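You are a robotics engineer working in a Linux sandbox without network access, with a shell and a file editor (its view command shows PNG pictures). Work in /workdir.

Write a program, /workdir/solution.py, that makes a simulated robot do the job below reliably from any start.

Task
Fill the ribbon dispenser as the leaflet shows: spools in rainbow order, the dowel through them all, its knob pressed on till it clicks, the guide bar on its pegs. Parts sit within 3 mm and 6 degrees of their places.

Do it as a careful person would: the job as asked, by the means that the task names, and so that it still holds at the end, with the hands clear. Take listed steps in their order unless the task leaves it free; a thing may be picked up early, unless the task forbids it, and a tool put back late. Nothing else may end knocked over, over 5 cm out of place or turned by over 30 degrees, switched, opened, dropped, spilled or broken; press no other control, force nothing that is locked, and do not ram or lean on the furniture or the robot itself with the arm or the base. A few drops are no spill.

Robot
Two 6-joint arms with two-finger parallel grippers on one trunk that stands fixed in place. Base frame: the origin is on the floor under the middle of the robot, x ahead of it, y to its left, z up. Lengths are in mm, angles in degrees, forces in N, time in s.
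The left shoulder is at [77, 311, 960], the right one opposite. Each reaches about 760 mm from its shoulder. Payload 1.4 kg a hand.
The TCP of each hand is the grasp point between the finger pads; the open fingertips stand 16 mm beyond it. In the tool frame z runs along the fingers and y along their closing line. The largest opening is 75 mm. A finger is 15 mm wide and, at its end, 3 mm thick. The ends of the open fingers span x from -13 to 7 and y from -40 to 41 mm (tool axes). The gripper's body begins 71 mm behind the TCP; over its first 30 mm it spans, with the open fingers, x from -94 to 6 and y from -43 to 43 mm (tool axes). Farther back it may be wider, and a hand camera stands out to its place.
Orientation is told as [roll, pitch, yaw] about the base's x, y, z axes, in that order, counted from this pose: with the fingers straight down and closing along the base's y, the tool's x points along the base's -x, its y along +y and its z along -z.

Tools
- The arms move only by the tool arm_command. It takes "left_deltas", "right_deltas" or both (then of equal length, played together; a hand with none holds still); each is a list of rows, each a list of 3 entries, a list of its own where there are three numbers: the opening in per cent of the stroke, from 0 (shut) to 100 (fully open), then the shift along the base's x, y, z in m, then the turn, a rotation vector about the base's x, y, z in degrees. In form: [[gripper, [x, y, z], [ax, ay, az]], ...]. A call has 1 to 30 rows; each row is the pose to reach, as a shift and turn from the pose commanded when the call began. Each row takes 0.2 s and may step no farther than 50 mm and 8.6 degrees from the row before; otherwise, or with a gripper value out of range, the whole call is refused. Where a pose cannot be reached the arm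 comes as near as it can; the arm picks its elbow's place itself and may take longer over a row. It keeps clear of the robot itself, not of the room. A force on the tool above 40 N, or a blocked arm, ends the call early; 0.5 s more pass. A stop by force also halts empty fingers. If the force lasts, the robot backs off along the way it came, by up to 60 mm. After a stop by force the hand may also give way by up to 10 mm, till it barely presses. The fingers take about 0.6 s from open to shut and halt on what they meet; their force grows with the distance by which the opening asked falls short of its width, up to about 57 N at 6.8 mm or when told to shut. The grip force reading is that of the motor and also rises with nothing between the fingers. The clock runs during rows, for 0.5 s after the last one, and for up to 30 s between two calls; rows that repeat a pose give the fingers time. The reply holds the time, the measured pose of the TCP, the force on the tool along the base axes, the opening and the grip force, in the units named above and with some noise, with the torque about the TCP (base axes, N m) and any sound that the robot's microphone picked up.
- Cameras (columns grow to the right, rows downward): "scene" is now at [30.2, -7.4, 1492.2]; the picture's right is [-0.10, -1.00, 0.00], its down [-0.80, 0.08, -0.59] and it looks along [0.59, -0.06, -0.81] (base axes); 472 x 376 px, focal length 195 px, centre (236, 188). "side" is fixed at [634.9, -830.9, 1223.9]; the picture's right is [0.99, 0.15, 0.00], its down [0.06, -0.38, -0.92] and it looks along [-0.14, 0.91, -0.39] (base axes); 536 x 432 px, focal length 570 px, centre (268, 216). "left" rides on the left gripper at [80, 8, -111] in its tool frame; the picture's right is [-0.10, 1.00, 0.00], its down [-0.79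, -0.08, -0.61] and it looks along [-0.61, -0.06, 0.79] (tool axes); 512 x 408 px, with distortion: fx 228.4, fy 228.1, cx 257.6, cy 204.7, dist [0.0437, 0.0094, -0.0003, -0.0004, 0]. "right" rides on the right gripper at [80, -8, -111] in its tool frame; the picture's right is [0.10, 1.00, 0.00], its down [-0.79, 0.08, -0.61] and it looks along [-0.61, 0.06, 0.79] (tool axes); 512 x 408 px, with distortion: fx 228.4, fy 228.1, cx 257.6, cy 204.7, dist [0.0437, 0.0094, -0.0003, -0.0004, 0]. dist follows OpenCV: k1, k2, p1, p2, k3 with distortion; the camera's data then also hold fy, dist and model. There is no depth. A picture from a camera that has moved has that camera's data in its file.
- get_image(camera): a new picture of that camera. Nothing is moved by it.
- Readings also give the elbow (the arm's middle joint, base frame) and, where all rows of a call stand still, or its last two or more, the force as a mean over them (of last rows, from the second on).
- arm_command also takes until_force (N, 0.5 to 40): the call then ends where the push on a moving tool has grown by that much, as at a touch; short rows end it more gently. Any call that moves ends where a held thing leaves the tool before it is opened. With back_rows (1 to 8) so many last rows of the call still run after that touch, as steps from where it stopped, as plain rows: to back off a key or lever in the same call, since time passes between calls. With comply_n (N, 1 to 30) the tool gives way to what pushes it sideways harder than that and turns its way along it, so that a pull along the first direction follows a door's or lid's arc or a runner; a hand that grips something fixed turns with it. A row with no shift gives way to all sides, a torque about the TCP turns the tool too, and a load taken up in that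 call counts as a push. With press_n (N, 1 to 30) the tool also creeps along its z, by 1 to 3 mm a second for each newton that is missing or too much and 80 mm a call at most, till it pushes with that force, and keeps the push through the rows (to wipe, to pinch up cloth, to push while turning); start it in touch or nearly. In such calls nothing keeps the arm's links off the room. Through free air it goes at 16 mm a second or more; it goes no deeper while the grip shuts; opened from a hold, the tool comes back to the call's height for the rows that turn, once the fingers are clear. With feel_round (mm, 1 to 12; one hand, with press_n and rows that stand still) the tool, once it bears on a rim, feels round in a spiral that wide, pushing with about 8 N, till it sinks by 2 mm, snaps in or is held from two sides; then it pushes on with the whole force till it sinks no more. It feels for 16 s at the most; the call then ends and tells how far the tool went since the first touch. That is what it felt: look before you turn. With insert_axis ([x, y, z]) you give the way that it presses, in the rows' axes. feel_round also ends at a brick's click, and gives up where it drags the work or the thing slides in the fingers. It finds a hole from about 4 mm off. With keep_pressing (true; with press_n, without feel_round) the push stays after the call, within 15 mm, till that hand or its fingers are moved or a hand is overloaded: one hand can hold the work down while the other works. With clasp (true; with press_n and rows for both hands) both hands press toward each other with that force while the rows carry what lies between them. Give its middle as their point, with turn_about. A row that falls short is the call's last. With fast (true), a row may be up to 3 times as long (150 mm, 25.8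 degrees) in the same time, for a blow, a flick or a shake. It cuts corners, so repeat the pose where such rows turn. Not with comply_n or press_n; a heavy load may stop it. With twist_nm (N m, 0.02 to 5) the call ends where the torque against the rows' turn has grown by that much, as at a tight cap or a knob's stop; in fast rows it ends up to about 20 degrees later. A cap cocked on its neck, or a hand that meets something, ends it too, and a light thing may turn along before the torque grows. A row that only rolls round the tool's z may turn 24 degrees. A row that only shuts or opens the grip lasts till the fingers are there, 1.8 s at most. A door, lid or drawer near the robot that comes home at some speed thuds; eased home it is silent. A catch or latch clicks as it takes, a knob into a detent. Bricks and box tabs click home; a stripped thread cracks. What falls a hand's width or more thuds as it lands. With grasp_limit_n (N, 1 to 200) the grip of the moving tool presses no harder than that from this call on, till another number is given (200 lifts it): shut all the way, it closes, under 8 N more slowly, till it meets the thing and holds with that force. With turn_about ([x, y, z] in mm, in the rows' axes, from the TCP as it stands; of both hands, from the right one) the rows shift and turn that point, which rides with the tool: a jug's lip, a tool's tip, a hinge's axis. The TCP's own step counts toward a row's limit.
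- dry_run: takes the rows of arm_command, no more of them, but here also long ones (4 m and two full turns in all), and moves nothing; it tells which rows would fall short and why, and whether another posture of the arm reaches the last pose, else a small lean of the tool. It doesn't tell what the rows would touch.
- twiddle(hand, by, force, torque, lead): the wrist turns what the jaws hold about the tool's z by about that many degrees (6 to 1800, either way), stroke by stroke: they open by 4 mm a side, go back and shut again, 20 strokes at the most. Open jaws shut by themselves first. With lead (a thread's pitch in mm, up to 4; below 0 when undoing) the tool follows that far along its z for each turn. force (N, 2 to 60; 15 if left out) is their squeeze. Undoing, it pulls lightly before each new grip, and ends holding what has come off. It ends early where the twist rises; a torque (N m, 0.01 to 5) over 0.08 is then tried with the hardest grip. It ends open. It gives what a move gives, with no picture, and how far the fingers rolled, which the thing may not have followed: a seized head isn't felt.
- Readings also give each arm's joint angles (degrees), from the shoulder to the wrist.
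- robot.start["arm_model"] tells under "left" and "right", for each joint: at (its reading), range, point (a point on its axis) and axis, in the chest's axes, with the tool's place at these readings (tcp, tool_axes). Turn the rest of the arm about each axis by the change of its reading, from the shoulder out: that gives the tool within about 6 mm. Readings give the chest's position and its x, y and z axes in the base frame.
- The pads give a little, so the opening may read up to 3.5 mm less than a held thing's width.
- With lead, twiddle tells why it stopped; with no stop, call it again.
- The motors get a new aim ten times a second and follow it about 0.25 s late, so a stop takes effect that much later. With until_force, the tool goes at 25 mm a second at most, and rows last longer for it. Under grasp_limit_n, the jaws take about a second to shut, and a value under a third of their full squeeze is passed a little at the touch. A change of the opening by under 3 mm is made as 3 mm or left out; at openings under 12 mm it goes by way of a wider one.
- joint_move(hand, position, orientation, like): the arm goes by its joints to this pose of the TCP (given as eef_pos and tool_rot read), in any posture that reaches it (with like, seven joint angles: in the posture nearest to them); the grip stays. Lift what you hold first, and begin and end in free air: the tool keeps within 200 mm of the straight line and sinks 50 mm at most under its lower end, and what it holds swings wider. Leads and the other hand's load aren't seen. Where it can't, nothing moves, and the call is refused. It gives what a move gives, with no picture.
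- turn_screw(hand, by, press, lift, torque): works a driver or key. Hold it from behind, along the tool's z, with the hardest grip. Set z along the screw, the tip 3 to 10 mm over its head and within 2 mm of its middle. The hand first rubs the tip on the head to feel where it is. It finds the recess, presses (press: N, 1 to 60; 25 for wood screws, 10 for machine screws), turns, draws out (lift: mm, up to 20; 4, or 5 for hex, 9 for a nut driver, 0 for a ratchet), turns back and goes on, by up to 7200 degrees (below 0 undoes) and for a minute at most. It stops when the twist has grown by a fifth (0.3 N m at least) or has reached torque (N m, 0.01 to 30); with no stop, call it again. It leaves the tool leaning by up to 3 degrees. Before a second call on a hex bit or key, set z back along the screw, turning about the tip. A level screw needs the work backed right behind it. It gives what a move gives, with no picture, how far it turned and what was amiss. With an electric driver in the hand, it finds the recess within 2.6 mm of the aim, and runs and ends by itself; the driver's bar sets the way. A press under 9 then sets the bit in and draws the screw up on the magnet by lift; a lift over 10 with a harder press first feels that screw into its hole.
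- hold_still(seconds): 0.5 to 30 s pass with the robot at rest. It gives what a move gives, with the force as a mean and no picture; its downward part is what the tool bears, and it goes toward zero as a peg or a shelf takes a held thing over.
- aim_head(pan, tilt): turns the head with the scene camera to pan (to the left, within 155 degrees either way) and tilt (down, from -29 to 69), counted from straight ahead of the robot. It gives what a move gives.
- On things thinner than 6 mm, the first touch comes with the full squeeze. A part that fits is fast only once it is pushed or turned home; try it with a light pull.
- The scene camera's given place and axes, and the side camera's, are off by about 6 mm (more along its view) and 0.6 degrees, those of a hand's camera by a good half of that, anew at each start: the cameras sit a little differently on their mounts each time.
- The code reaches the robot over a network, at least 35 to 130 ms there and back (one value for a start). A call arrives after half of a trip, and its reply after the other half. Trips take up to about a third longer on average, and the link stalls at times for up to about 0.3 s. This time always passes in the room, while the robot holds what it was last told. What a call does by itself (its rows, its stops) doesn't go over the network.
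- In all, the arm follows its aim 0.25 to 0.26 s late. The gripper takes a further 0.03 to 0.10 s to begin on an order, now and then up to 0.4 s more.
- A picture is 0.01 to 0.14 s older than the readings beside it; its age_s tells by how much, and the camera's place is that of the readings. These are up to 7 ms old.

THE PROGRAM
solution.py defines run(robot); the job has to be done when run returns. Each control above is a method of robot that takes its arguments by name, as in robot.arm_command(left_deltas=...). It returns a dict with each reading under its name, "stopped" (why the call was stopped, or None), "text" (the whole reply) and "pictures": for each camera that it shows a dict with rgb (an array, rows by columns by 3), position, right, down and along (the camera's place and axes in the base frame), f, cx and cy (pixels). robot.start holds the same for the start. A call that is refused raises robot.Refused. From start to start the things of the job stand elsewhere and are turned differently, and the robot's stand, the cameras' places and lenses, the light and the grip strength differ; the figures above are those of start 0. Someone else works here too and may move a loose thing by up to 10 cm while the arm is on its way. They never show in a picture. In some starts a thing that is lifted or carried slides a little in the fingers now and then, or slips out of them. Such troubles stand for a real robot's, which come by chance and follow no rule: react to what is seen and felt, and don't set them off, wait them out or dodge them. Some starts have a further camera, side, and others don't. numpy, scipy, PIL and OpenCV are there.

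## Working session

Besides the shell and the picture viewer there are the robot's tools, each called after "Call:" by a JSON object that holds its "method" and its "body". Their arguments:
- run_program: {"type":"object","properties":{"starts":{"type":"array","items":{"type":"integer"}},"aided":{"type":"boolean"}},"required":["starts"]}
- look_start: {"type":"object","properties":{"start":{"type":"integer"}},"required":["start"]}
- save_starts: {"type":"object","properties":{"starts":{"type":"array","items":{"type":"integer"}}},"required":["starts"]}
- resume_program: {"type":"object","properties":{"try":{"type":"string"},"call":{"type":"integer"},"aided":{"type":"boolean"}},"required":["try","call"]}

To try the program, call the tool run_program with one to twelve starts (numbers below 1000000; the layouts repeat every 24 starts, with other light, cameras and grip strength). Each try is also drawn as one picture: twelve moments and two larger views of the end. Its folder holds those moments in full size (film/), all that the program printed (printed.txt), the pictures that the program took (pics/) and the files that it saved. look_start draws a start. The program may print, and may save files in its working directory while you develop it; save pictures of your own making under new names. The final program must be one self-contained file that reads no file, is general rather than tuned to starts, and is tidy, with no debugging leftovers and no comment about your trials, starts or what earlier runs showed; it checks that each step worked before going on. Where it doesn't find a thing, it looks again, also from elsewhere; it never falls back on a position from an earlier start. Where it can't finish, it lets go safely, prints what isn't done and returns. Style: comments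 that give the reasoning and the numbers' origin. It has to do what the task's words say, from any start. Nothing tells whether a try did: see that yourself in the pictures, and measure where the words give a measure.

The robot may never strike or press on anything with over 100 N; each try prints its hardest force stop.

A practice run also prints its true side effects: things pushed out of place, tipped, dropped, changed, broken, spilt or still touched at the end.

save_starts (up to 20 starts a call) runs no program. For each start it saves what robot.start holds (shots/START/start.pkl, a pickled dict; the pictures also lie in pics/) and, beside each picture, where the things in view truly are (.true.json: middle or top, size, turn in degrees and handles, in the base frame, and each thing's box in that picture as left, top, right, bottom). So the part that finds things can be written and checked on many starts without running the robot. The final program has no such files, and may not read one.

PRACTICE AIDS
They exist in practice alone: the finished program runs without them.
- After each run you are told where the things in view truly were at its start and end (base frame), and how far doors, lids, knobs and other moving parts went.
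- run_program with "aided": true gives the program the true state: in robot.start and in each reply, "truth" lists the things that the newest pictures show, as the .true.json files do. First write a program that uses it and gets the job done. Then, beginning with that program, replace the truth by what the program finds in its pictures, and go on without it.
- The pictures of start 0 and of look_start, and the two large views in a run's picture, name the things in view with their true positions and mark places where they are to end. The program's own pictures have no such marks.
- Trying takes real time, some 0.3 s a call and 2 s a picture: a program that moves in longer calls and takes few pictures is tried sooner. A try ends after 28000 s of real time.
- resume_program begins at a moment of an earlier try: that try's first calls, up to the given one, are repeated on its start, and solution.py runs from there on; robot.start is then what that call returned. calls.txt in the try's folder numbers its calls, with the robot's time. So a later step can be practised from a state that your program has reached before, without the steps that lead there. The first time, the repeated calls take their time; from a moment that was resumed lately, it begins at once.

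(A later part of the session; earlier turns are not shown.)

```bash
cd /workdir; cat s/d_world.py
```

```text
# ---------------------------------------------------------------------------------------- world

# The ways in which a part can lie: a turn from its own frame, its middle's height over the table,
# how unsure that height and its tilt are, and the headings worth trying.
LIES = {'cradle': [((0, 0, 0), 0, 0.05, 0.02, range(0, 360, 30))],
        'spool': [((0, 0, 0), 34, 0.7, 0.7, range(0, 180, 30)), ((0, 0, 0), 29, 4, 3, range(0, 180, 30)), ((0, 90, 0), 11.1, 2, 3, [0])],
        'bar': [((0, 0, 0), 10, 0.2, 0.2, range(0, 180, 20)), ((90, 0, 0), 8, 0.5, 0.5, range(0, 360, 20))],
        'dowel': [((0, 0, 0), 19, 1.5, 0.5, range(0, 360, 15)), ((0, -2, 0), 11, 1.5, 1, range(0, 360, 15))],
        'knob': [((0, 90, 0), 10, 0.3, 0.5, [0]), ((0, -90, 0), 10, 0.3, 0.5, [0]), ((0, 0, 0), 11, 0.5, 1, range(0, 360, 45))]}
# The paint that gives a part away, and the least and most of it (mm2) that one view shows.
MARKS = {'cradle': ('white', 1200, 22000), 'bar': ('pink', 600, 7000), 'dowel': ('teal', 120, 900), 'knob': ('teal', 120, 900),
         **{colour: (colour, 250, 3500) for colour in RAINBOW}}
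# An arm's errors, with the spread expected of each. The task gives 2 to 6 degrees for the whole arm
# and some 3 mm for a camera, more along its view. Sag is in degrees per N m; the slack of a joint
# follows its last direction ('slack') or its load ('hang'); 'drift' is what is left at one posture.
ARM_ERRORS = {'offset': [2.5] * 6, 'foot': [5, 5, 5, 0.7, 0.7, 0.01], 'sag': [0.01, 0.08, 0.3, 0.6, 1, 1],
              'slack': [0.15, 0.05, 0.08, 0.08, 0.1, 0.1], 'hang': [0.01, 0.01, 0.05, 0.15, 0.15, 0.15],
              'mount': [2, 2, 5, 0.5, 0.5, 0.5], 'drift': [0.08] * 6}


def kind(name):
    return 'spool' if name in RAINBOW else name


def spread(mm, degrees):
    return np.diag(np.r_[np.broadcast_to(mm, 3), np.broadcast_to(degrees, 3)] ** 2.0)


def along(T, covariance):
    """A pose's covariance, from the base's axes to its own."""
    axes = np.kron(np.eye(2), T[:3, :3])
    return axes.T @ covariance @ axes


def fewest(name):
    """The least number of edge points that counts as a sight of a part; a knob between the fingers shows few."""
    return 10 if name == 'knob' else 14


class Sighting:
    """A part's pose in a camera's frame, the information that the picture holds on it (in the part's
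    own axes), the share of its edges that were found, and how many were looked for."""

    def __init__(self, place, information, pull, share, count):
        self.place, self.information, self.pull, self.share, self.count = place, information, pull, share, count


class World:
    """A Kalman filter over both arms' errors and the poses of all parts."""

    def __init__(self, tools):
        blocks = [(hand, error) for hand in SIDE for error in ARM_ERRORS] + list(SHAPES)
        self.at = {block: slice(6 * i, 6 * i + 6) for i, block in enumerate(blocks)}
        self.x = np.zeros(6 * len(blocks))
        self.P = np.diag(np.r_[np.ravel(list(ARM_ERRORS.values()) * 2), np.zeros(6 * len(SHAPES))] ** 2)
        self.q = {hand: joints_at(hand, tools[hand]) for hand in SIDE}
        self.way = {hand: np.zeros(6) for hand in SIDE}  # which way each joint last went, -1 to 1
        self.opening = {hand: STROKE for hand in SIDE}
        self.casts = {hand: [] for hand in SIDE}
        self.parts = {}  # name: (what it rides on: 'table', 'cradle' or a hand, its pose there before corrections)
        self.beds = {}  # name: the pose of its holder or rest, once the part has left it
        self.bedded = set()
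        self.misses = dict.fromkeys(SHAPES, 0)  # pictures in a row that should have shown the part and did not
        self.random = np.random.default_rng(0)

    # Where things are.

    def joint_errors(self, hand, q, way, x):
        offset, sag, slack, hang, drift = (x[..., self.at[hand, name]] for name in ('offset', 'sag', 'slack', 'hang', 'drift'))
        loads = joint_loads(hand, q)
        return offset + sag * loads + slack * way + hang * np.tanh(loads / 0.05) + drift

    def foot(self, hand, x):
        return shift(FOOT[hand]) @ twist(x[..., self.at[hand, 'foot']]) @ shift(-FOOT[hand])

    def tool(self, hand, x=None, q=None):
        """Where the tool truly is, now or at the readings q."""
        x, q = self.x if x is None else x, self.q[hand] if q is None else q
        return self.foot(hand, x) @ tool_at(hand, q + self.joint_errors(hand, q, self.way[hand], x))

    def readings_for(self, hand, T, way=0):
        """The joint readings at which the tool truly has the pose T."""
        q = true = joints_at(hand, inv(self.foot(hand, self.x)) @ T)
        for _ in range(2):
            q = true - self.joint_errors(hand, q, way, self.x)
        return q

    def lens(self, hand, x=None):
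        """The camera's pose in the tool's frame."""
        return LENS[hand] @ twist((self.x if x is None else x)[..., self.at[hand, 'mount']])

    def camera(self, hand, x=None):
        return self.tool(hand, x) @ self.lens(hand, x)

    def pose(self, name, x=None):
        if name == 'table':
            return np.eye(4)
        if name in SIDE:
            return self.tool(name, x)
        carrier, place = self.parts[name]
        return self.pose(carrier, x) @ place @ twist((self.x if x is None else x)[..., self.at[name]])

    def between(self, one, two):
        return inv(self.pose(one)) @ self.pose(two)

    def carrier(self, name):
        return self.parts[name][0] if name in self.parts else None

    def load(self, hand):
        return next((name for name in self.parts if self.carrier(name) == hand), None)

    def gripper(self, hand):
        return gripper_shape(round(self.opening[hand]))

    def scene(self):
        scene = {name: (SHAPES[name], self.pose(name)) for name in self.parts if self.knows(name)}
        scene.update({name + ' bed': (BEDS[name], T) for name, T in self.beds.items()})
        scene.update({name + ' bed': (BEDS[name], self.pose(name)) for name in self.bedded})
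        scene.update({hand: (self.gripper(hand), self.tool(hand)) for hand in SIDE}, platform=(PLATFORM, np.eye(4)))
        return scene

    # What happens to them.

    def put(self, name, carrier, T, covariance):
        """From now on the part rides on the carrier, and starts from the pose T (base frame)."""
        if name in self.bedded and carrier != 'table':
            self.beds[name] = self.pose(name)
        self.bedded.discard(name)
        at = self.at[name]
        self.x[at], self.P[at], self.P[:, at] = 0, 0, 0
        self.parts[name], self.misses[name] = (carrier, inv(self.pose(carrier)) @ T), 0
        self.add_doubt(name, covariance)

    def add_doubt(self, name, covariance):
        # A round part's turn about its own axis can't be seen and doesn't matter.
        free = np.array([1, 1, 1, name in ('cradle', 'bar'), 1, 1], float)
        self.P[self.at[name], self.at[name]] += covariance * np.outer(free, free)

    def nudge(self, name, mm, degrees):
        """The part may have moved by so much; on the table or between two pads it can only slide and spin."""
        if self.carrier(name) == 'table':
            self.add_doubt(name, along(self.pose(name), spread([mm, mm, 0], [0, 0, degrees])))
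        elif self.carrier(name) in SIDE:
            self.add_doubt(name, along(self.parts[name][1], spread([mm, mm / 20, mm], [degrees / 20, degrees, degrees / 20])))
        else:
            self.add_doubt(name, spread(mm, degrees))

    def knows(self, name):
        return name in self.parts and self.misses[name] < 2

    def lose(self, name):
        """The part is not where it was thought to be. That place is kept as a hint for the search."""
        if name != 'cradle':
            self.put(name, 'table', self.pose(name), spread(30, 30))
        self.misses[name] = 2

    def arm_moved(self, hand, q, way):
        """What was learnt of the drift fades as the joints go on: half of it in some 10 degrees."""
        at, kept = self.at[hand, 'drift'], np.exp(-norm(q - self.q[hand]) / 30 - np.abs(way - self.way[hand]) / 8)
        self.x[at] *= kept
        self.P[at] *= kept[:, None]
        self.P[:, at] *= kept
        self.P[at, at] += np.diag((1 - kept ** 2) * np.square(ARM_ERRORS['drift']))
        self.q[hand], self.way[hand] = q, way

    # Learning from a picture.

    def linearise(self, place):
        """A pose that is given as a function of the state, and how the state moves it along its own axes."""
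        places = place(self.x + np.vstack([np.zeros_like(self.x), 1e-4 * np.eye(len(self.x))]))
        return places[0], twist_of(inv(places[0]) @ places[1:]).T / 1e-4

    def doubt(self, place):
        """The covariance of the position of such a pose."""
        J = self.linearise(place)[1][:3]
        return J @ self.P @ J.T

    def pin(self, place, within):
        """Learns that such a pose lies at the origin, to within so many mm along each axis."""
        now, J = self.linearise(place)
        J = now[:3, :3] @ J[:3]
        gain = self.P @ J.T @ np.linalg.inv(J @ self.P @ J.T + np.diag(np.square(within)))
        kept = np.eye(len(self.x)) - gain @ J
        self.x, self.P = self.x - gain @ now[:3, 3], kept @ self.P @ kept.T + gain * np.square(within) @ gain.T

    def in_camera(self, hand, name):
        return self.linearise(lambda x: inv(self.camera(hand, x)) @ self.pose(name, x))

    def learn(self, hand, name, sighting):
        """The iterated Kalman update. Returns the new state and covariance, and the surprise (chi square)."""
        before, place = self.x, sighting.place
        # However many edges agree, the model and the lens are only good to this much.
        far, size = norm(place[:3, 3]), np.ptp(SHAPES[name].corners, axis=0).max() if name in SHAPES else 75
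        floor, ray = spread(0.1 + 0.0005 * far, (5 + 0.03 * far) / size), np.r_[unit(inv(place)[:3, 3]), 0, 0, 0]
        capped = np.linalg.inv(np.eye(6) + sighting.information @ (floor + np.outer(ray, ray) * (0.2 * far / size) ** 2))
        information, pull = capped @ sighting.information, capped @ sighting.pull
        for _ in range(4):
            now, J = self.in_camera(hand, name)
            off = twist_of(inv(place) @ now) + J @ (before - self.x)
            gain = np.linalg.inv(np.eye(6) + information @ J @ self.P @ J.T)
            force = pull + information @ off
            change = self.P @ J.T @ gain @ force
            settled, self.x = np.abs(before - change - self.x).max() < 0.05, before - change
            if settled:
                break
        surprise = force @ np.linalg.solve(information + 1e-3 * np.eye(6), gain @ force)
        covariance = self.P - self.P @ J.T @ gain @ information @ J @ self.P
        after, self.x = self.x, before
        return after, (covariance + covariance.T) / 2, surprise

    def fit(self, picture, place, prior, points, targets, normals, width, biases):
        """Moves a pose, within its prior (mean, covariance), till its edge points lie on their targets.
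        Each column of `biases` is an error that the edges may share, in pixels."""
        mean, stiffness = prior[0], np.linalg.inv(prior[1] + 1e-6 * np.eye(6))
        for last in (False, False, False, True):
            offs = [((picture.project(apply(place, points + d)) - targets) * normals).sum(1) for d in (0, *0.01 * np.eye(3))]
            slope = (np.transpose(offs[1:]) - offs[0][:, None]) / 0.01
            rows = np.c_[slope, np.radians(np.cross(points, slope))]
            weight = 1 / (1 + (offs[0] / width) ** 2) / 0.4 ** 2  # an edge is found to 0.4 pixels
            shared = biases.T * weight
            weighted = rows.T * weight - (shared @ rows).T @ np.linalg.solve(shared @ biases + np.eye(len(shared)), shared)
            information, pull = weighted @ rows, weighted @ offs[0]
            if last:
                return place, information, pull, offs[0]
            place = place @ twist(-np.linalg.solve(information + stiffness, pull + stiffness @ twist_of(inv(mean) @ place)))

    def scene_as_if(self, hand, name, place):
        """The camera's pose and the scene, with the state bent as little as puts the part at that place."""
        before = self.x
        self.x = self.learn(hand, name, Sighting(place, 1e4 * np.eye(6), np.zeros(6), 0, 0))[0]
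        camera, scene = self.camera(hand), self.scene()
        self.x = before
        scene[name] = (SHAPES[name], camera @ place)
        return camera, scene

    def probes(self, picture, name, camera, scene):
        """The part's edge points that the picture should show between two different paints: the points,
        their directions, the two paints, and for a silhouette the side on which the part ends."""
        place = inv(camera) @ scene[name][1]
        points, directions = SHAPES[name].outline(inv(place)[:3, 3])
        uv, normal = picture.across(apply(place, points), directions @ place[:3, :3].T)
        # Edges on the table are left out: the shadow there makes a part look larger.
        keep = np.flatnonzero(picture.sees(apply(place, points)) & (apply(scene[name][1], points)[:, 2] > TABLE_Z + 2))
        keep = keep[np.unique(np.c_[uv[keep] // 2, np.abs(normal[keep, 0]) > 0.7], axis=0, return_index=True)[1]]
        points, directions, uv, normal = points[keep], directions[keep], uv[keep], normal[keep]
        if not len(keep):
            return points, directions, keep, keep, keep
        rays = picture.rays(np.vstack([uv + pixels * normal for pixels in (-1.6, -0.4, 0.4, 1.6)])) @ camera[:3, :3].T
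        depth, paint, owner = (values.reshape(4, -1) for values in cast(camera[:3, 3], rays, scene))
        steps = norm(np.diff(CHROMA[paint], axis=0))
        keep = (steps[[0, 2]].max(0) < 0.35 * steps[1]) & (paint != PAINT['black']).all(0)
        keep &= (depth[1:3].min(0) > norm(apply(place, points)) - 4) & (owner[1:3] == name).any(0)
        outward = np.where((owner[1] != owner[2]), np.where(owner[1] == name, 1, -1), np.trunc(np.clip((depth[2] - depth[1]) / 4, -1, 1)))
        return points[keep], directions[keep], paint[1, keep], paint[2, keep], outward[keep]

    def sight(self, picture, name, place, prior):
        """Fits the part's edges, starting from a place that is right to a few pixels."""
        for reach in (4, 2):
            points, directions, before, after, outward = self.probes(picture, name, *self.scene_as_if(picture.hand, name, place))
            if len(points) < 10:
                return Sighting(place, np.zeros((6, 6)), np.zeros(6), 0, len(points))
            # A strong colour bleeds into a weak one and a bright part into its ground, by some 0.2 pixels;
            # and the part may be 0.1 mm stouter or slimmer than its model.
            biases = np.c_[0.2 * np.sign(norm(CHROMA[before]) - norm(CHROMA[after])), 0.15 * outward,
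                           0.1 * outward * picture.matrix[0, 0] / apply(place, points)[:, 2]]
            for reach in (reach, reach - 0.5):
                uv, normal = picture.across(apply(place, points), directions @ place[:3, :3].T)
                offset, found = picture.paint_edges(uv, normal, before, after, reach)
                place, information, pull, offs = self.fit(picture, place, prior, points[found], (uv + offset[:, None] * normal)[found],
                                                          normal[found], reach / 3, biases[found])
        return Sighting(place, information, pull, (np.abs(offs) < 0.9).sum() / len(points), len(points))

    def match_colours(self, picture, name, place, covariance, scene, rounds=(400, 150, 150, 100)):
        """Draws places from a prior, ever nearer to those where the part's colours and the mat around it
        fit the picture. Returns the best place and its misfit."""
        camera = scene[name][1] @ inv(place)
        box = picture.project(apply(place, SHAPES[name].corners))
        pitch = max(1.0, np.sqrt(np.prod(np.minimum(np.ptp(box, axis=0), 300) + 12) / 2000))
        uv = picture.grid(pitch, box.min(0) - 6, box.max(0) + 6)
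        if uv.size < 50:
            return place, 1
        rays = picture.rays(uv)
        depth, paint, owner = cast(camera[:3, 3], rays @ camera[:3, :3].T, {key: scene[key] for key in scene if key not in SIDE})
        own = np.isin(owner, [key for key in scene if name in (key, self.carrier(key))])
        near = cv2.dilate(own.reshape(uv.shape[:2]).astype(np.uint8), np.ones((2 * int(4 / pitch) + 3,) * 2)).ravel() > 0
        if own.sum() < 10:
            return place, 1
        depth = np.where(own, depth, np.median(depth[own]))
        # The lens blurs neighbouring paints into each other, so there the colour is less certain.
        crisp = CHROMA[paint].reshape(*uv.shape[:2], 2)
        mixed, squares = (cv2.GaussianBlur(values, (0, 0), max(1.1 / pitch, 0.5)).reshape(-1, 2) for values in (crisp, crisp ** 2))
        room = 0.4 * np.sqrt(np.abs(squares - mixed ** 2).sum(1))
        groups = [own & (paint == p) for p in np.unique(paint[own])] + [near & ~own]
        picked = np.concatenate([self.random.choice(np.flatnonzero(group), int(np.clip(250 * group.sum() / near.sum(), 10, 70)))
                                 for group in groups if group.sum() > 3])
        points = apply(inv(place), rays[picked] * depth[picked, None])
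        root, best, width = np.linalg.cholesky(covariance + 1e-6 * np.eye(6)), np.zeros((1, 6)), 1.2
        for count in rounds:
            draws = np.vstack([best, best[self.random.integers(len(best), size=count)] + width * self.random.normal(size=(count, 6))])
            misfit = picture.misfit(picture.project(apply(place @ twist(draws @ root.T), points)), mixed[picked], room[picked]).mean(1)
            order = np.argsort(misfit + 0.002 * norm(draws) ** 2)
            best, width = draws[order[:6]], width / 2.7
        return place @ twist(root @ best[0]), misfit[order[0]]

    def expected(self, hand, name):
        """The part's place in the camera's frame and its covariance, with room for a nudge."""
        place, J = self.in_camera(hand, name)
        return place, J @ self.P @ J.T + spread(0.5, 60 / np.ptp(SHAPES[name].corners, axis=0).max())

    def accept(self, hand, name, sighting):
        x, P, surprise = self.learn(hand, name, sighting)
        if surprise > 25:
            self.nudge(name, 3, 3)
            x, P, surprise = self.learn(hand, name, sighting)
        self.x, self.P = x, P

    def follow(self, picture, name):
        """Looks for a part about where it should be."""
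        place, covariance = prior = self.expected(picture.hand, name)
        corners = SHAPES[name].corners
        if picture.sees(apply(place, corners)).sum() < 3 or norm(place[:3, 3]) > 750:
            return Sighting(place, None, None, 0, 0)
        draws = twist(self.random.multivariate_normal(np.zeros(6), covariance, 20))
        if np.median(norm(picture.project(apply(place @ draws, corners)) - picture.project(apply(place, corners)))) > 2.5:
            place = self.match_colours(picture, name, place, covariance, self.scene())[0]
        return self.sight(picture, name, place, prior)

    def fork(self):
        world = copy.copy(self)
        for field in ('x', 'P', 'q', 'opening', 'parts', 'beds', 'bedded', 'misses'):
            setattr(world, field, getattr(self, field).copy())
        return world

    def follow_further(self, picture, name, poor, by=0):
        """The part fits poorly where it should be. Has it been pushed, has it slid in the fingers, or is it
        so far further along its length?"""
        world, (carrier, place) = self.fork(), self.parts[name]
        world.parts[name] = carrier, place @ shift(by * X)
        world.nudge(name, *((3, 2) if by else (6, 8)))
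        sighting = world.follow(picture, name)
        if sighting.count < fewest(name) or sighting.share <= max(poor.share + 0.12, 0.5):
            return poor
        self.P, self.parts = world.P, world.parts
        return sighting

    def suppose(self, name, lie, T):
        """A copy of the world in which the part lies in that way, near T or anywhere else on the table."""
        world = self.fork()
        mm, degrees = LIES[kind(name)][lie][2:4]
        world.put(name, 'table', T, along(T, spread([150, 150, mm], [degrees, degrees, 30])))
        if lie == 0 and name in BEDS and name not in self.beds:
            world.bedded.add(name)
        return world

    def guesses(self, picture, name, lies):
        """The part laid on each patch of its paint, in each way: misfit, lie, place and its covariance."""
        (paint, least, most), camera = MARKS[name], self.camera(picture.hand)
        own = [name, *([name + ' bed'] if name in self.bedded else [])]
        others = {key: value for key, value in self.scene().items() if key not in own and self.carrier(key) != name}
        for middle, area in zip(*picture.blobs(paint)):
            sight = picture.rays(middle)[0]
            ray = camera[:3, :3] @ sight
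            far = (TABLE_Z + 20 - camera[2, 3]) / min(ray[2], -1e-3)
            if not (0 < far < 650 and ray[2] < -0.35 and least < area * (far / picture.matrix[0, 0]) ** 2 * sight[2] ** 3 < most):
                continue
            rays = picture.rays(middle + 3 * np.array([[0, 0], [1, 1], [1, -1], [-1, 1], [-1, -1]])) @ camera[:3, :3].T
            _, seen, owner = cast(camera[:3, 3], rays, others)
            if ((seen == PAINT[paint]) & (owner != 'knob')).sum() > 2 or area < 20:
                continue
            for lie in lies:
                rotation, height, _, _, headings = LIES[kind(name)][lie]
                where = camera[:3, 3] + ray * (TABLE_Z + max(height, 10) - camera[2, 3]) / ray[2]
                T = turn(rotation, [*where[:2], TABLE_Z + height])
                world = self.suppose(name, lie, T)
                near = {key: value for key, value in others.items() if norm(value[1][:3, 3] - where) < 90 and key != 'knob'}
                group = {key: (shape, inv(T) @ place) for key, (shape, place) in world.scene().items() if key not in others}
                # What the patch tells: the part is about on its ray, and has about the heading tried.
                spin = np.outer(Z, Z) / (0.6 * (headings[-1] - headings[len(headings) - 2]) + 0.1) ** 2
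                told = np.block([[(np.eye(3) - np.outer(ray, ray)) / {'cradle': 25, 'bar': 20, 'spool': 9}.get(kind(name), 3) ** 2, 0 * spin], [0 * spin, spin]])
                doubt = np.linalg.inv(np.linalg.inv(along(inv(T), world.expected(picture.hand, name)[1])) + told)
                for heading in headings:
                    T = pose(turn(heading * Z)[:3, :3] @ turn(rotation)[:3, :3], T[:3, 3])
                    scene = {key: (shape, T @ place) for key, (shape, place) in group.items()}
                    place, misfit = self.match_colours(picture, name, inv(camera) @ T, along(T, doubt), {**near, **scene}, (80, 40))
                    yield misfit + 0.03 * lie, lie, T, place, along(T, doubt)

    def discover(self, picture, name, lies):
        """Looks for a part anywhere on the table."""
        best, score = None, 0.6
        for misfit, lie, T, place, doubt in sorted(self.guesses(picture, name, lies), key=lambda guess: guess[0])[:3]:
            if misfit > 0.6:
                break
            world = self.suppose(name, lie, T)
            for share in (0.5, 0.1):
                scene = world.scene_as_if(picture.hand, name, place)[1]
                place, misfit = self.match_colours(picture, name, place, share * doubt, scene, (150, 100, 80))
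            sighting = world.sight(picture, name, place, world.expected(picture.hand, name))
            if misfit < 0.33 and sighting.count >= {'knob': 14, 'spool': 25}.get(kind(name), 50) and sighting.share > 0.6 and sighting.share + 0.4 - misfit > score:
                best, score = (world, sighting), sighting.share + 0.4 - misfit
        if best:
            vars(self).update(vars(best[0]))
            self.accept(picture.hand, name, best[1])
            # From afar the dowel's head passes for the knob.
            if name == 'dowel' and self.knows('knob') and norm(self.between('dowel', 'knob')[:3, 3]) < 20:
                self.lose('knob')
        return bool(best)

    def fit_fingers(self, picture):
        """The outline of the open fingers tells how the camera sits on the hand."""
        a, b = FINGER_OUTLINE[:-1], FINGER_OUTLINE[1:]
        points = np.vstack([a + (b - a) * t for t in (0.2, 0.5, 0.8)]) + self.opening[picture.hand] / 2 * Y
        points, directions = np.vstack([points, points * [1, -1, 1]]), np.tile(unit(b - a), (3, 1))
        directions = np.vstack([directions, directions * [-1, 1, -1]])
        place, J = self.in_camera(picture.hand, picture.hand)
        prior = place, J @ self.P @ J.T + spread(0.3, 0.2)
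        for reach in (10, 6, 3, 2):
            uv, normal = picture.across(apply(place, points), directions @ place[:3, :3].T)
            offset, found = picture.finger_edges(uv, normal, reach)
            place, information, pull, offs = self.fit(picture, place, prior, points[found], (uv + offset[:, None] * normal)[found],
                                                      normal[found], reach / 3, np.zeros((found.sum(), 1)))
        if (np.abs(offs) < 0.9).sum() > 0.75 * len(points):
            # The outline's own errors are the same in every picture, so each counts for little.
            self.x, self.P, _ = self.learn(picture.hand, picture.hand, Sighting(place, information / 4, pull / 4, 1, len(offs)))
            return True
        return False

    def develop(self, picture):
        """Marks what the gripper hides, and takes the camera's colour cast from its black."""
        hand, uv = picture.hand, picture.grid(3)
        lens = self.lens(hand)
        seen = cast(lens[:3, 3] + 2000 * Z, picture.rays(uv) @ lens[:3, :3].T, {hand: (self.gripper(hand), shift(2000 * Z))})[2]
        gripper = (seen == hand).reshape(uv.shape[:2]).astype(np.uint8)
        inner, outer = (change(gripper, np.ones((size, size))).repeat(3, 0).repeat(3, 1)[:picture.size[1], :picture.size[0]] > 0
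                        for change, size in ((cv2.erode, 3), (cv2.dilate, 9)))
        black = np.median(picture.rgb[inner], 0) + 0.5
        self.casts[hand].append(black / black.mean())
        picture.balance(GRIPPER_TINT / np.mean(self.casts[hand], 0), black.mean(), inner, outer)

    def study(self, picture, wanted=()):
        """Learns all that a picture shows, and returns the names of the parts that it was sure of.
        Those that are wanted are also looked for in the ways in which a fallen part may lie."""
        hand, seen = picture.hand, set()
        if not self.load(hand) and self.opening[hand] > 30:
            self.fit_fingers(picture)
        self.develop(picture)
        for name in filter(self.knows, SHAPES):
            self.nudge(name, 0.05, 0.03)
            sighting = self.follow(picture, name)
            if sighting.count >= fewest(name) and sighting.share < 0.7 and (name in wanted or self.carrier(name) in SIDE):
                sighting = self.follow_further(picture, name, sighting)
            for by in (-28, 28):  # the bar's labels repeat, so its fit may be off by one of them
                if name == 'bar' and self.carrier(name) == 'table' and sighting.count >= 50 and sighting.share < 0.85:
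                    sighting = self.follow_further(picture, name, sighting, by)
            if sighting.count >= fewest(name) and sighting.share > 0.5:
                self.accept(hand, name, sighting)
                self.misses[name] = 0
                seen.add(name)
            elif sighting.count >= 25 and sighting.share < 0.35 and self.carrier(name) == 'table':
                self.misses[name] += 1
        for name in SHAPES:
            if name not in seen and self.carrier(name) not in SIDE and (name in wanted or self.misses[name] or name not in self.parts):
                if self.discover(picture, name, range(len(LIES[kind(name)]) if name in wanted else 1)):
                    seen.add(name)
        return seen
```

```bash
cd /workdir; cat lg.sh x/all3.py s/z_run.py; cat v.py | head -50
```

```text
#!/bin/bash
# lg.sh RUN from to [width] : the log's lines of those calls
awk -v a=$2 -v b=$3 '$1+0>=a && $1+0<=b && $2 ~ /s$/' runs/$1/log.txt | grep -v "hardest press of base, trunk or arm so far: [0-9]* N'\]$" | sed -E 's/ +/ /g; s/ \([0-9.]+s\)//; s/\[ /[/g' | cut -c1-${4:-170}
def experiment(job,robot):
    w=job.world
    try:
        if not RESUME: job.begin()
        if w.carrier('dowel')=='table' and not os.environ.get('DONE'): job.fill(); checkpoint(job,'spools')
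        job.close()
    except Failed as why: print(why)
    finally: job.retire()
    job.report()
_fit=Job.fit
def fit(s,n):
    was=s.in_place(n); _fit(s,n)
    if not was and n not in RAINBOW: checkpoint(s,n); print(n,np.round(s.off_home(n),1),'at %.0fs'%STATE['robot'].clock)
Job.fit=fit


def run(robot):
    job = Job(robot)
    try:
        job.begin()
        job.fill()
        job.close()
    except Failed as why:
        print(why)
    finally:
        job.retire()
    job.report()
"""v.py run look,look,... [cols] [scale] : overlays of the logged looks"""
from core import *
def looks(run): return pickle.load(open(glob.glob(f'runs/{run}*/looks.pkl')[0],'rb'))
def load(L,when='after'):
    w=World.__new__(World); vars(w).update(copy.deepcopy(L[when]))
    p=Picture(L['hand'],dict(rgb=cv2.imdecode(L['png'],1),f=1,cx=0,cy=0)); p.matrix,p.dist=L['matrix'],L['dist']
    return w,p
def overlay(L,S=2,when='after'):
    w,p=load(L,when); w.develop(p); return draw(w,p,S,False)
if __name__=='__main__':
    LL=looks(sys.argv[1]); ims=[]
    for k in sys.argv[2].split(','):
        raw=k.endswith('r'); k=int(k.rstrip('r'))
        im=cv2.resize(cv2.imdecode(LL[k]['png'],1)[...,::-1],None,fx=2,fy=2,interpolation=cv2.INTER_CUBIC) if raw else overlay(LL[k])
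        if len(sys.argv)>5:
            x,y,s=map(int,sys.argv[5].split(',')); im=cv2.resize(im[2*y:2*y+int(1.6*s),2*x:2*x+2*s],(1024,816),interpolation=cv2.INTER_CUBIC)
        im=np.ascontiguousarray(im); cv2.putText(im,str(k),(8,36),0,1.2,(0,255,255),2); ims.append(im)
    mont(ims,'pics/g.png',int(sys.argv[3]) if len(sys.argv)>3 else 2,float(sys.argv[4]) if len(sys.argv)>4 else 1.5)
```

```bash
cd /workdir; export OMP_NUM_THREADS=1; python3 v.py 019_start35 71r,72r,73r,74r,75r,76r 3 1; cat runs/019_start35/printed.txt | head -40
```

```text
green: the green was not seen where it was expected
dowel: the dowel is stuck 33 mm short
dowel: the right hand was stopped (row 13 (row 13: the arm would meet the other arm; short by 25.0 mm and 5.0 degrees))
dowel [1.3 0. ] at 544s
knob: the knob was not seen where it was expected
knob: the knob does not go home
knob: the cradle was not seen where it was expected
knob: the knob did not find the tip
knob: the knob did not find the tip
knob: the knob did not find the tip
knob: the right hand was held up 22 mm short
knob: the right hand was held up 12 mm short
knob: given up
Not done: knob, bar
real 3570s, 217 looks, 568 calls
```

View /workdir/pics/g.png

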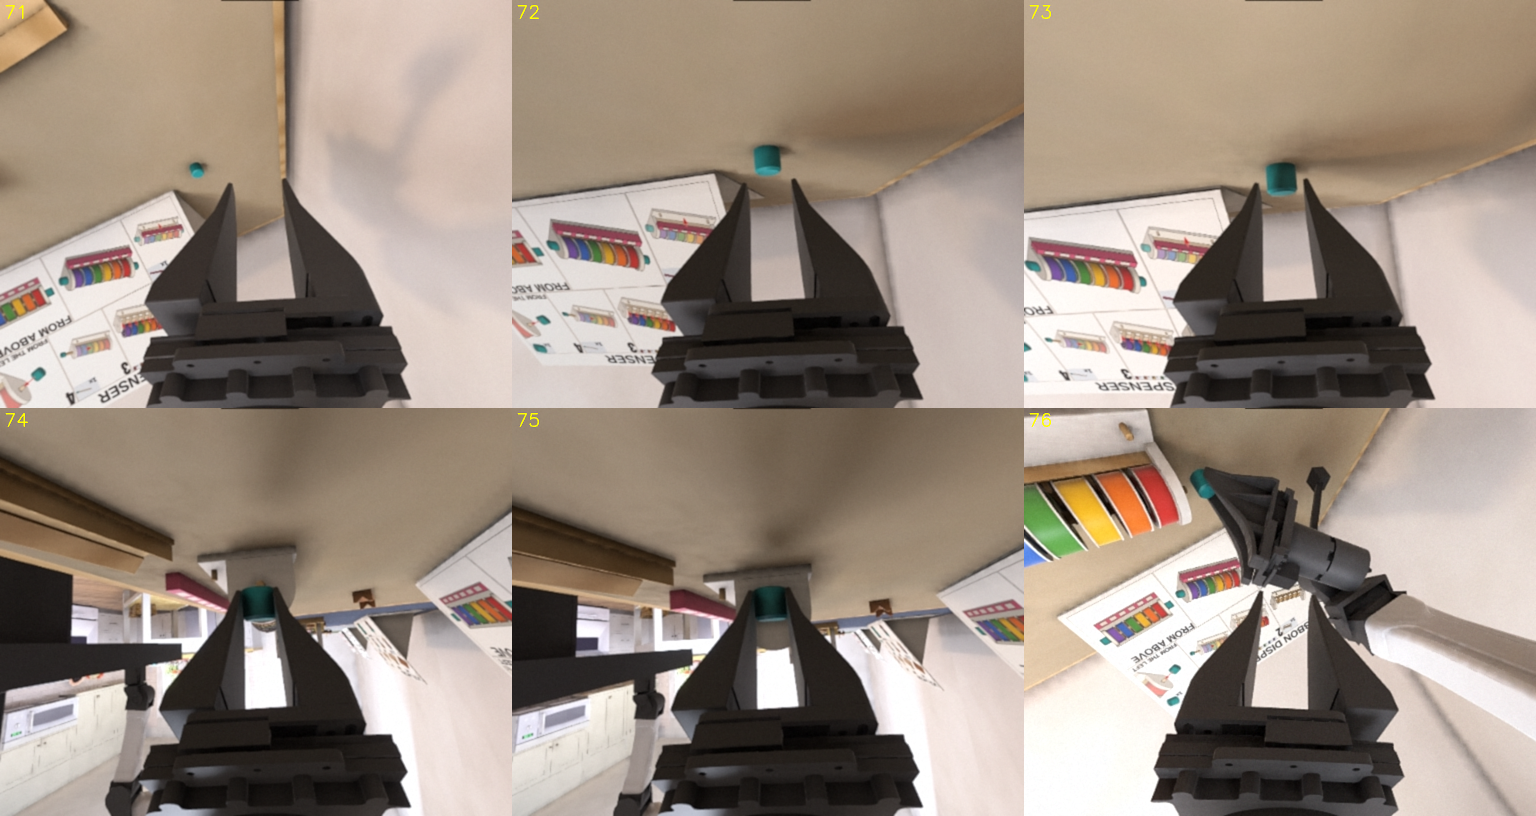

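```bash
cd /workdir; export OMP_NUM_THREADS=1; python3 v.py 019_start35 72,73,74,75,78,79 3 1 210,130,100; grep -n -a "look #7[0-9]\|#7[0-9] " runs/019_start35/log.txt | cut -c1-260 | head -20
```

```text
293:219   560s look#70 l ('cradle',) cra 0.92/141, red 0.95/59, ora 0.78/82 !15, yel 0.63/105 !24, gre 0.62/69, blu 0.78/49, pur 0.76/49, bar 1.00/119 m:knob2 (1.5s)
296:221   566s look#71 l ('knob',) kno 1.00/16 (0.6s)
302:223   572s look#72 l ('knob',) kno 0.80/20 (0.4s)
304:225   574s look#73 l ('knob',) kno 0.53/19 (0.4s)
309:231   586s look#74 l ('cradle',) cra 0.52/69 (2.0s)
311:233   589s look#75 l ('knob',) cra 0.52/61 MISS knob (1.4s)
313:235   596s look#76 r ('cradle', 'knob') cra 0.90/102, red 0.72/95, ora 0.77/78, yel 0.75/102, gre 0.78/51 MISS knob (1.5s)
316:236   596s look#77 r ('cradle', 'knob') cra 0.88/101, red 0.76/92, ora 0.78/82, yel 0.81/108, gre 0.86/59 MISS knob (1.2s)
319:237   596s look#78 r ('cradle', 'knob') cra 0.86/103, red 0.75/87, ora 0.81/81, yel 0.79/106, gre 0.90/59, dow 0.71/14 MISS knob (2.1s)
324:239   605s look#79 r ('dowel',) cra 0.96/90, yel 0.59/17, gre 0.85/41, blu 0.87/63, pur 0.91/43, bar 0.97/101, dow 0.97/36 (2.2s)
```

View /workdir/pics/g.png

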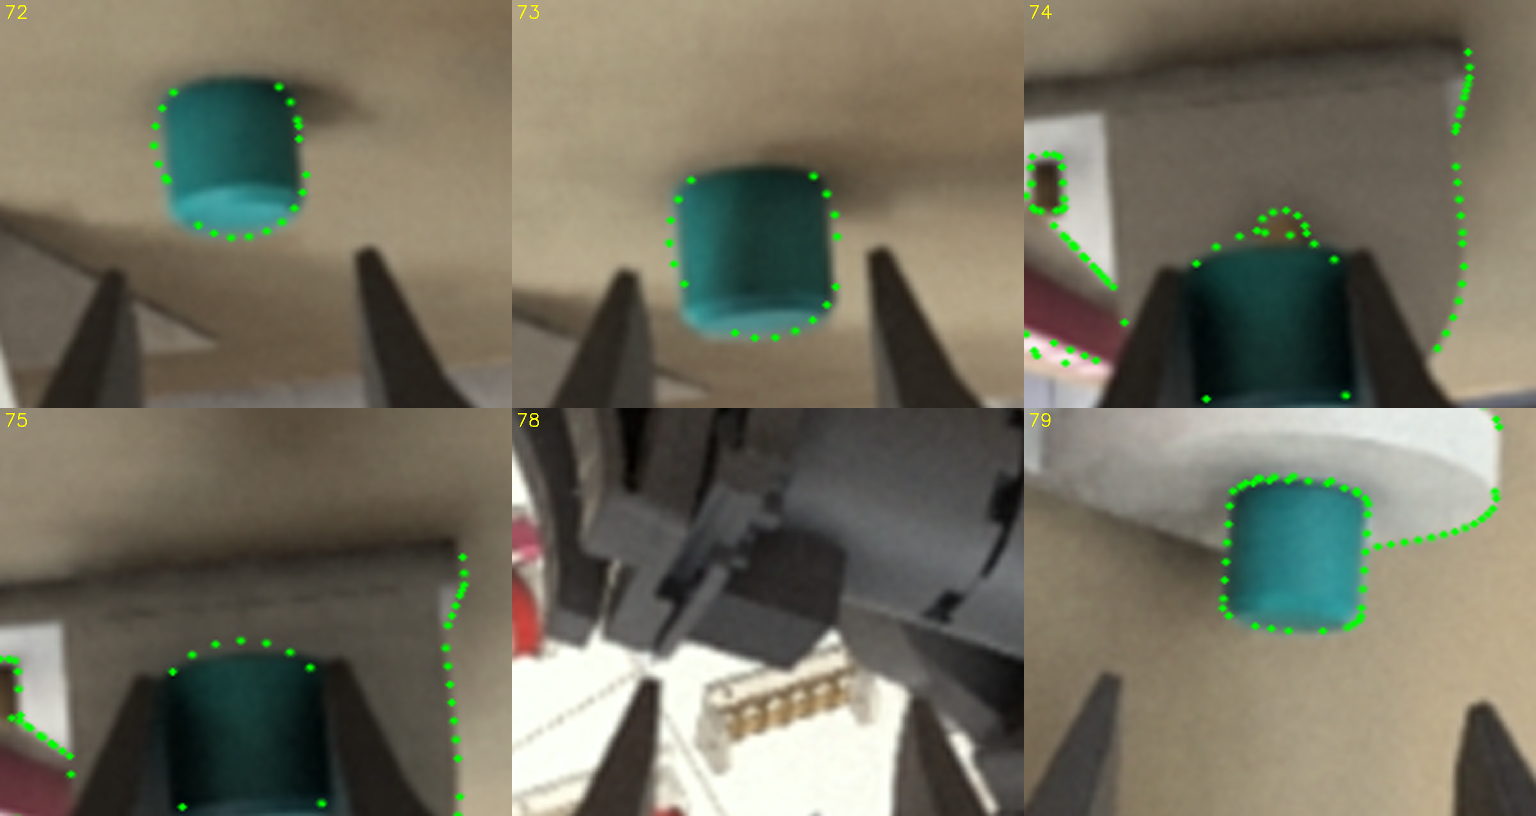

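```bash
cd /workdir; export OMP_NUM_THREADS=1; python3 v.py 019_start35 76,77,78 3 1 130,35,100; ./lg.sh 019_start35 215 275 250 | head -90
```

```text
215 552s close_on left knob 22
215 552s approach left knob
217 556s look#69 l ('knob',) MISS knob m:cradle1 m:knob1
217 556s PRINT knob: the knob was not seen where it was expected
217 556s inspect cradle
217 556s viewpoint l worth 1.47 moves 64 eye [-63.37 -136.12 159.27]
217 556s viewpoint r worth 1.09 moves 151 eye [51.81 -86.6 189.71]
219 560s look#70 l ('cradle',) cra 0.92/141, red 0.95/59, ora 0.78/82 !15, yel 0.63/105 !24, gre 0.62/69, blu 0.78/49, pur 0.76/49, bar 1.00/119 m:knob2
219 560s search ['cradle']
219 560s search ['knob']
221 566s look#71 l ('knob',) kno 1.00/16
221 566s fetch knob ['left']
221 566s search ['knob']
221 566s park right
221 566s close_on left knob 22
221 566s approach left knob
223 572s look#72 l ('knob',) kno 0.80/20
224 574s slide l err [-0.5 0.3 -0.9] 0.2° F [-0.1 -0.6 0.7]
225 574s look#73 l ('knob',) kno 0.53/19
226 577s slide l err [0. 0.3 1. ] 0.3° F [-0.7 -0.6 -0.1]
227 578s set_grip l 0 -> 20.3
228 580s seat_for knob held [-4.7 -0. 10.5] axis [-0.71 -0. 0.71] seat [-102. 11. 37.]
228 580s approach left cradle
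231 586s look#74 l ('cradle',) cra 0.52/69
232 589s slide l err [-0.4 0.8 0.5] 0.2° F [-0.4 -0.2 -0.6]
233 589s look#75 l ('knob',) cra 0.52/61 MISS knob
233 589s viewpoint r worth 0.69 moves 138 eye [72.67 -227.32 165.51]
235 596s look#76 r ('cradle', 'knob') cra 0.90/102, red 0.72/95, ora 0.77/78, yel 0.75/102, gre 0.78/51 MISS knob
235 596s watch knob out -27.2 org [-0.4 -0.4] tip [-0.4 -0.4] sd [1.6 0.46 1.7 ] cradle [510.9 166. ] TRUE [-22.2 -1.2 -1.2]
235 596s viewpoint r worth 1.31 moves 0 eye [74.04 -227.55 166.19]
236 596s look#77 r ('cradle', 'knob') cra 0.88/101, red 0.76/92, ora 0.78/82, yel 0.81/108, gre 0.86/59 MISS knob
236 596s watch knob out -27.2 org [-0.4 -0.4] tip [-0.4 -0.4] sd [1.6 0.47 1.7 ] cradle [510.9 166. ] TRUE [-22.2 -1.2 -1.2]
236 596s viewpoint r worth 1.31 moves 0 eye [74.25 -227.6 166.32]
237 596s look#78 r ('cradle', 'knob') cra 0.86/103, red 0.75/87, ora 0.81/81, yel 0.79/106, gre 0.90/59, dow 0.71/14 MISS knob
237 596s watch knob out -27.2 org [-0.5 -0.4] tip [-0.4 -0.4] sd [1.61 0.47 1.7 ] cradle [510.9 166.1] TRUE [-22.2 -1.2 -1.2]
237 596s take_head ['right'] [] 20.0
237 596s close_on right dowel 22
237 596s approach right dowel
239 605s look#79 r ('dowel',) cra 0.96/90, yel 0.59/17, gre 0.85/41, blu 0.87/63, pur 0.91/43, bar 0.97/101, dow 0.97/36
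240 609s slide r err [-0.9 0.3 0.3] 0.7° F [-1.9 -1.7 1.3]
241 609s look#80 r ('dowel',) cra 0.97/91, yel 0.60/15, gre 0.84/49, blu 0.85/61, pur 0.87/53, bar 0.98/106, dow 0.93/30
242 612s slide r err [0.6 2. 5. ] 1.1° F [0.3 -1.5 0.9]
243 615s shake r dq [0.25 -0.23 0.39 -1.67 0.41 0.38] [0.8 2. 5.7]
244 618s shake r dq [0.18 -0.28 0.17 -1.28 0.05 0.34] [1. 2.4 6.4]
245 621s shake r dq [0.22 -0.23 -0.01 -1.19 -0.01 0.19] [1.1 3.2 6.6]
246 624s shake r dq [0.21 -0.24 0.04 -1.55 -0.08 0.28] [1.4 3.4 7.8]
247 627s shake r dq [0.2 -0.32 0.03 -1.43 -0.12 0.31] [1.4 3.4 8.2]
248 628s set_grip r 0 -> 20.6
249 628s look#81 r ('cradle',) cra 0.94/84, gre 0.69/55, blu 0.82/80, pur 0.80/61, bar 0.98/108
250 628s look#82 l ('knob',) cra 0.54/52 MISS knob
251 632s slide l err [-1.3 0. -0.7] 0.4° F [-0.3 1.5 -0.2]
252 632s look#83 l ('knob', 'cradle') cra 0.61/54 MISS knob
253 640s hook l knob at [-13. -0.5 -0.8] TRUE [-11. -1. -2.2]
255 645s look#84 l ('knob', 'cradle') cra 0.64/55 MISS knob m:bar1
256 645s look#85 r ('cradle',) cra 0.94/93 !28, yel 0.79/14, gre 0.75/53, blu 0.83/84, pur 0.83/63, bar 0.99/104 !32
256 645s knob_out 11.8 knob at [-12.2 1.4 -2.2] TRUE [-11. -1. -3.2]
257 649s slide l err [-0.5 -0.2 -0.5] 0.2° F [-0.7 0. -0.1]
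258 649s look#86 l ('knob', 'cradle') cra 0.55/56 MISS knob
259 657s hook l knob at [-12.4 -0.3 -1.7] TRUE [-11. 0. -2.2]
261 662s look#87 l ('knob', 'cradle') cra 0.58/55 MISS knob
262 662s look#88 r ('cradle',) cra 0.93/91, yel 0.53/15, gre 0.77/52, blu 0.85/79, pur 0.81/64, bar 0.97/103
262 662s knob_out 13.3 knob at [-13.3 -1. -1.8] TRUE [-10.2 -1. -2.2]
263 666s slide l err [0. -1.3 -0.1] 0.3° F [-0.6 -0.7 -0.1]
264 666s look#89 l ('knob', 'cradle') cra 0.61/57 MISS knob
265 674s hook l knob at [-13.2 1.9 -0.4] TRUE [-10.2 2. -1.2]
267 678s look#90 l ('knob', 'cradle') cra 0.69/58 MISS knob
268 678s look#91 r ('cradle',) cra 0.92/89, gre 0.80/54, blu 0.84/82, pur 0.84/63, bar 0.97/103
268 678s knob_out 14.0 knob at [-14. 1.6 -1.7] TRUE [-10.2 2. -2.2]
269 682s slide l err [0.3 0.1 0. ] 0.2° F [-1.5 -1. -0.3]
270 682s look#92 l ('knob', 'cradle') cra 0.66/56 MISS knob
271 690s hook l knob at [-13.1 -2.5 -0.8] TRUE [-10.2 -3. -2.2]
273 695s look#93 l ('knob', 'cradle') cra 0.68/56 MISS knob m:bar1
274 695s look#94 r ('cradle',) cra 0.94/86, gre 0.80/55, blu 0.81/78, pur 0.83/59, bar 0.98/103
274 695s knob_out 14.3 knob at [-13.8 -3.9 -1.6] TRUE [-9.3 -3.9 -2.2]
275 700s slide l err [-0.3 -0.6 -0.6] 0.2° F [-0.9 -1. 0.3]
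```

View /workdir/pics/g.png

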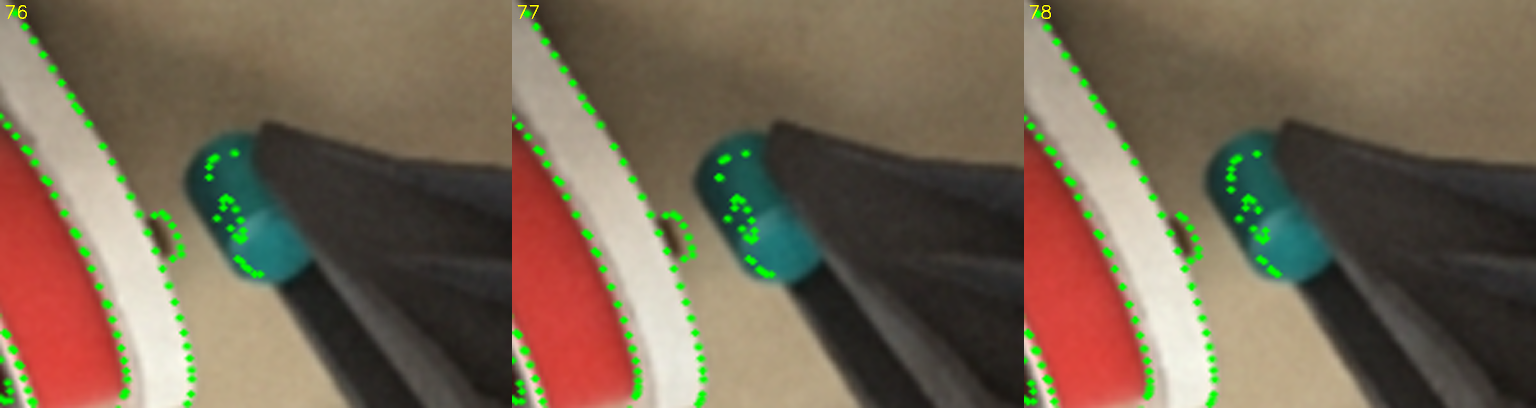

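```bash
cd /workdir; for r in runs/01[5-9]*; do echo "== $r"; grep -v "^real\|\] at \|is filled" $r/printed.txt | cut -c1-150; done
```

```text
== runs/015_start18
--- pauses
F [1, 1, 2, 2, 2] dt 1072.0 l read 2.2 mv 4.5 r read 4.2 mv 5.5  
F [3, 4, 4, 5, 5] dt 4.6 l read 3.5 mv 5.1 r read 3.2 mv 7.1  
F [6, 6, 7, 8, 8] dt 4.5 l read 6.6 mv 5.5 r read 8.9 mv 8.8  
F [8, 9, 9, 10, 10] dt 4.6 l read 8.0 mv 6.0 r read 7.2 mv 10.3  
F [11, 11, 12, 12, 12] dt 5.0 l read 3.9 mv 2.7 r read 1.6 mv 5.7  stopped in row 5 (right hand): the arm was blocked; the commanded pose
--- one quick
F [3, 7, 10, 13, 17, 20, 20, 17, 13, 10, 7, 3, 0] dt 8.3 l read 2.0 mv 1.1 r read 2.3 mv 1.3 snap 
--- one slow
F [1, 2, 4, 5, 6, 7, 9, 10, 11, 12, 13, 15, 16, 17, 18, 20, 21, 22, 22, 22, 22, 19, 16, 14, 11, 8, 6, 3, 0] dt 11.5 l read 2.4 mv 0.4 r read 1.0 mv 1.
--- quick and stay
F [3, 5, 8, 8] dt 6.4 l read 7.1 mv 1.7 r read 8.1 mv 5.2  
F [11, 13, 16, 16] dt 1.8 l read 5.3 mv 1.9 r read 0.8 mv 2.5  stopped in row 4 (right hand): the arm was blocked (hand on something 
--- slow and stay
F [1, 1, 2, 3, 4, 4, 5, 6, 6, 7, 8, 9, 9, 10, 11, 11, 12, 13, 14, 14, 15, 16, 16, 17, 18, 19, 19, 20, 20] dt 11.9 l read 3.7 mv 3.3 r read 7.2 mv 4.0 
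--- no repeat
F [1, 1, 2, 2] dt 6.4 l read 2.9 mv 0.8 r read 3.2 mv 0.7  
F [3, 4, 4, 5] dt 1.3 l read 5.0 mv 1.2 r read 6.1 mv 2.1  
F [6, 6, 7, 8] dt 1.4 l read 7.9 mv 1.6 r read 7.1 mv 3.5  
F [8, 9, 9, 10] dt 2.0 l read 4.5 mv 1.4 r read 2.6 mv 2.2  stopped in row 4 (right hand): the arm was blocked (hand on something 
== runs/016_start18
red: the left hand was stopped (row 16 (row 16: joint 6 at its end (1 is at the shoulder); short by 2.0 mm and 5.0 degrees))
green: the left hand was held up 12 mm short
green: the left hand was held up 9 mm short
dowel: the cradle was not seen where it was expected
dowel: the right hand was stopped (row 23 (row 23: the arm would meet the other arm; short by 22.0 mm and 3.0 degrees))
knob: the left hand was held up 15 mm short
knob: the left hand was held up 7 mm short
knob: the left hand was held up 13 mm short
knob: the left hand was held up 16 mm short
knob: the left hand was held up 14 mm short
knob: the knob did not find the tip
knob: the knob did not find the tip
knob: the knob did not find the tip
knob: given up
Not done: knob, bar
== runs/016_start2
yellow: the left hand was stopped (stopped in row 15 (left hand): the arm was blocked; the commanded pose is now the measured one)
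dowel: the left hand was stopped (row 2 (row 2: the arm would meet the other arm; short by 4.0 mm and 0.0 degrees))
bar: the bar lies otherwise than planned
== runs/016_start8
yellow: the yellow was not seen where it was expected
green: the green was not seen where it was expected
dowel: the right hand was held up 36 mm short
dowel: the dowel was not seen where it was expected
dowel: no grasp for the dowel
dowel: no grasp for the dowel
dowel: no grasp for the dowel
dowel: no grasp for the dowel
dowel: no grasp for the dowel
dowel: no grasp for the dowel
dowel: given up
Not done: dowel, knob, bar
== runs/017_start18
== runs/018_start18
== runs/018_start25
dowel: the right hand was stopped (stopped in row 13 (right hand): the force on the tool passed its limit at 40 N (the readings are from after the sto
dowel: a move was refused: row 1 steps farther than a row can; nothing moved
dowel: the dowel lies otherwise than planned
dowel: no grasp for the dowel
dowel: no grasp for the dowel
dowel: no grasp for the dowel
dowel: no grasp for the dowel
dowel: no grasp for the dowel
dowel: given up
Not done: dowel, knob, bar
== runs/018_start30
== runs/018_start39
green: the green was not seen where it was expected
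== runs/018_start46
dowel: the right hand was stopped (row 3 (row 3: the arm would meet the other arm; short by 3.0 mm and 0.0 degrees))
dowel: the right hand was stopped (row 2 (row 2: the arm would meet the other arm; short by 5.0 mm and 0.0 degrees))
dowel: the right hand was stopped (row 2 (row 2: the arm would meet the other arm; short by 5.0 mm and 0.0 degrees))
dowel: the right hand was stopped (row 2 (row 2: the arm would meet the other arm; short by 4.0 mm and 0.0 degrees))
dowel: the right hand was stopped (row 2 (row 2: the arm would meet the other arm; short by 5.0 mm and 0.0 degrees))
dowel: the right hand was stopped (row 2 (row 2: the arm would meet the other arm; short by 5.0 mm and 0.0 degrees))
dowel: the right hand was stopped (row 2 (row 2: the arm would meet the other arm; short by 5.0 mm and 0.0 degrees))
dowel: the right hand was stopped (row 2 (row 2: the arm would meet the other arm; short by 4.0 mm and 0.0 degrees))
dowel: given up
Not done: dowel, knob, bar
== runs/018_start8
yellow: the yellow was not seen where it was expected
green: the green was not seen where it was expected
dowel: the dowel is stuck 35 mm short
dowel: the dowel is stuck 36 mm short
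== runs/019_start25
dowel: the right hand was stopped (row 4 (row 4: the arm would meet the other arm; short by 11.0 mm and 0.0 degrees))
dowel: the right hand was stopped (row 22 (row 22: joint 4 at its end (1 is at the shoulder); short by 5.0 mm and 0.0 degrees))
== runs/019_start28
== runs/019_start29
== runs/019_start35
green: the green was not seen where it was expected
dowel: the dowel is stuck 33 mm short
dowel: the right hand was stopped (row 13 (row 13: the arm would meet the other arm; short by 25.0 mm and 5.0 degrees))
knob: the knob was not seen where it was expected
knob: the knob does not go home
knob: the cradle was not seen where it was expected
knob: the knob did not find the tip
knob: the knob did not find the tip
knob: the knob did not find the tip
knob: the right hand was held up 22 mm short
knob: the right hand was held up 12 mm short
knob: given up
Not done: knob, bar
== runs/019_start40
== runs/019_start43
the parts: the right hand was stopped (row 5 (row 5: the arm would meet the other arm; short by 36.0 mm and 7.0 degrees))
the parts: the left hand was stopped (row 1 (row 1: the arm would meet the other arm; short by 11.0 mm and 0.0 degrees))
dowel: the dowel is stuck 35 mm short
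== runs/019_start45
green: the green was not seen where it was expected
dowel: the dowel is stuck 36 mm short
== runs/019_start46
== runs/019_start47
dowel: the dowel lies otherwise than planned
bar: the bar did not find its pegs
bar: the left hand has no free way
bar: the bar did not find its pegs
```

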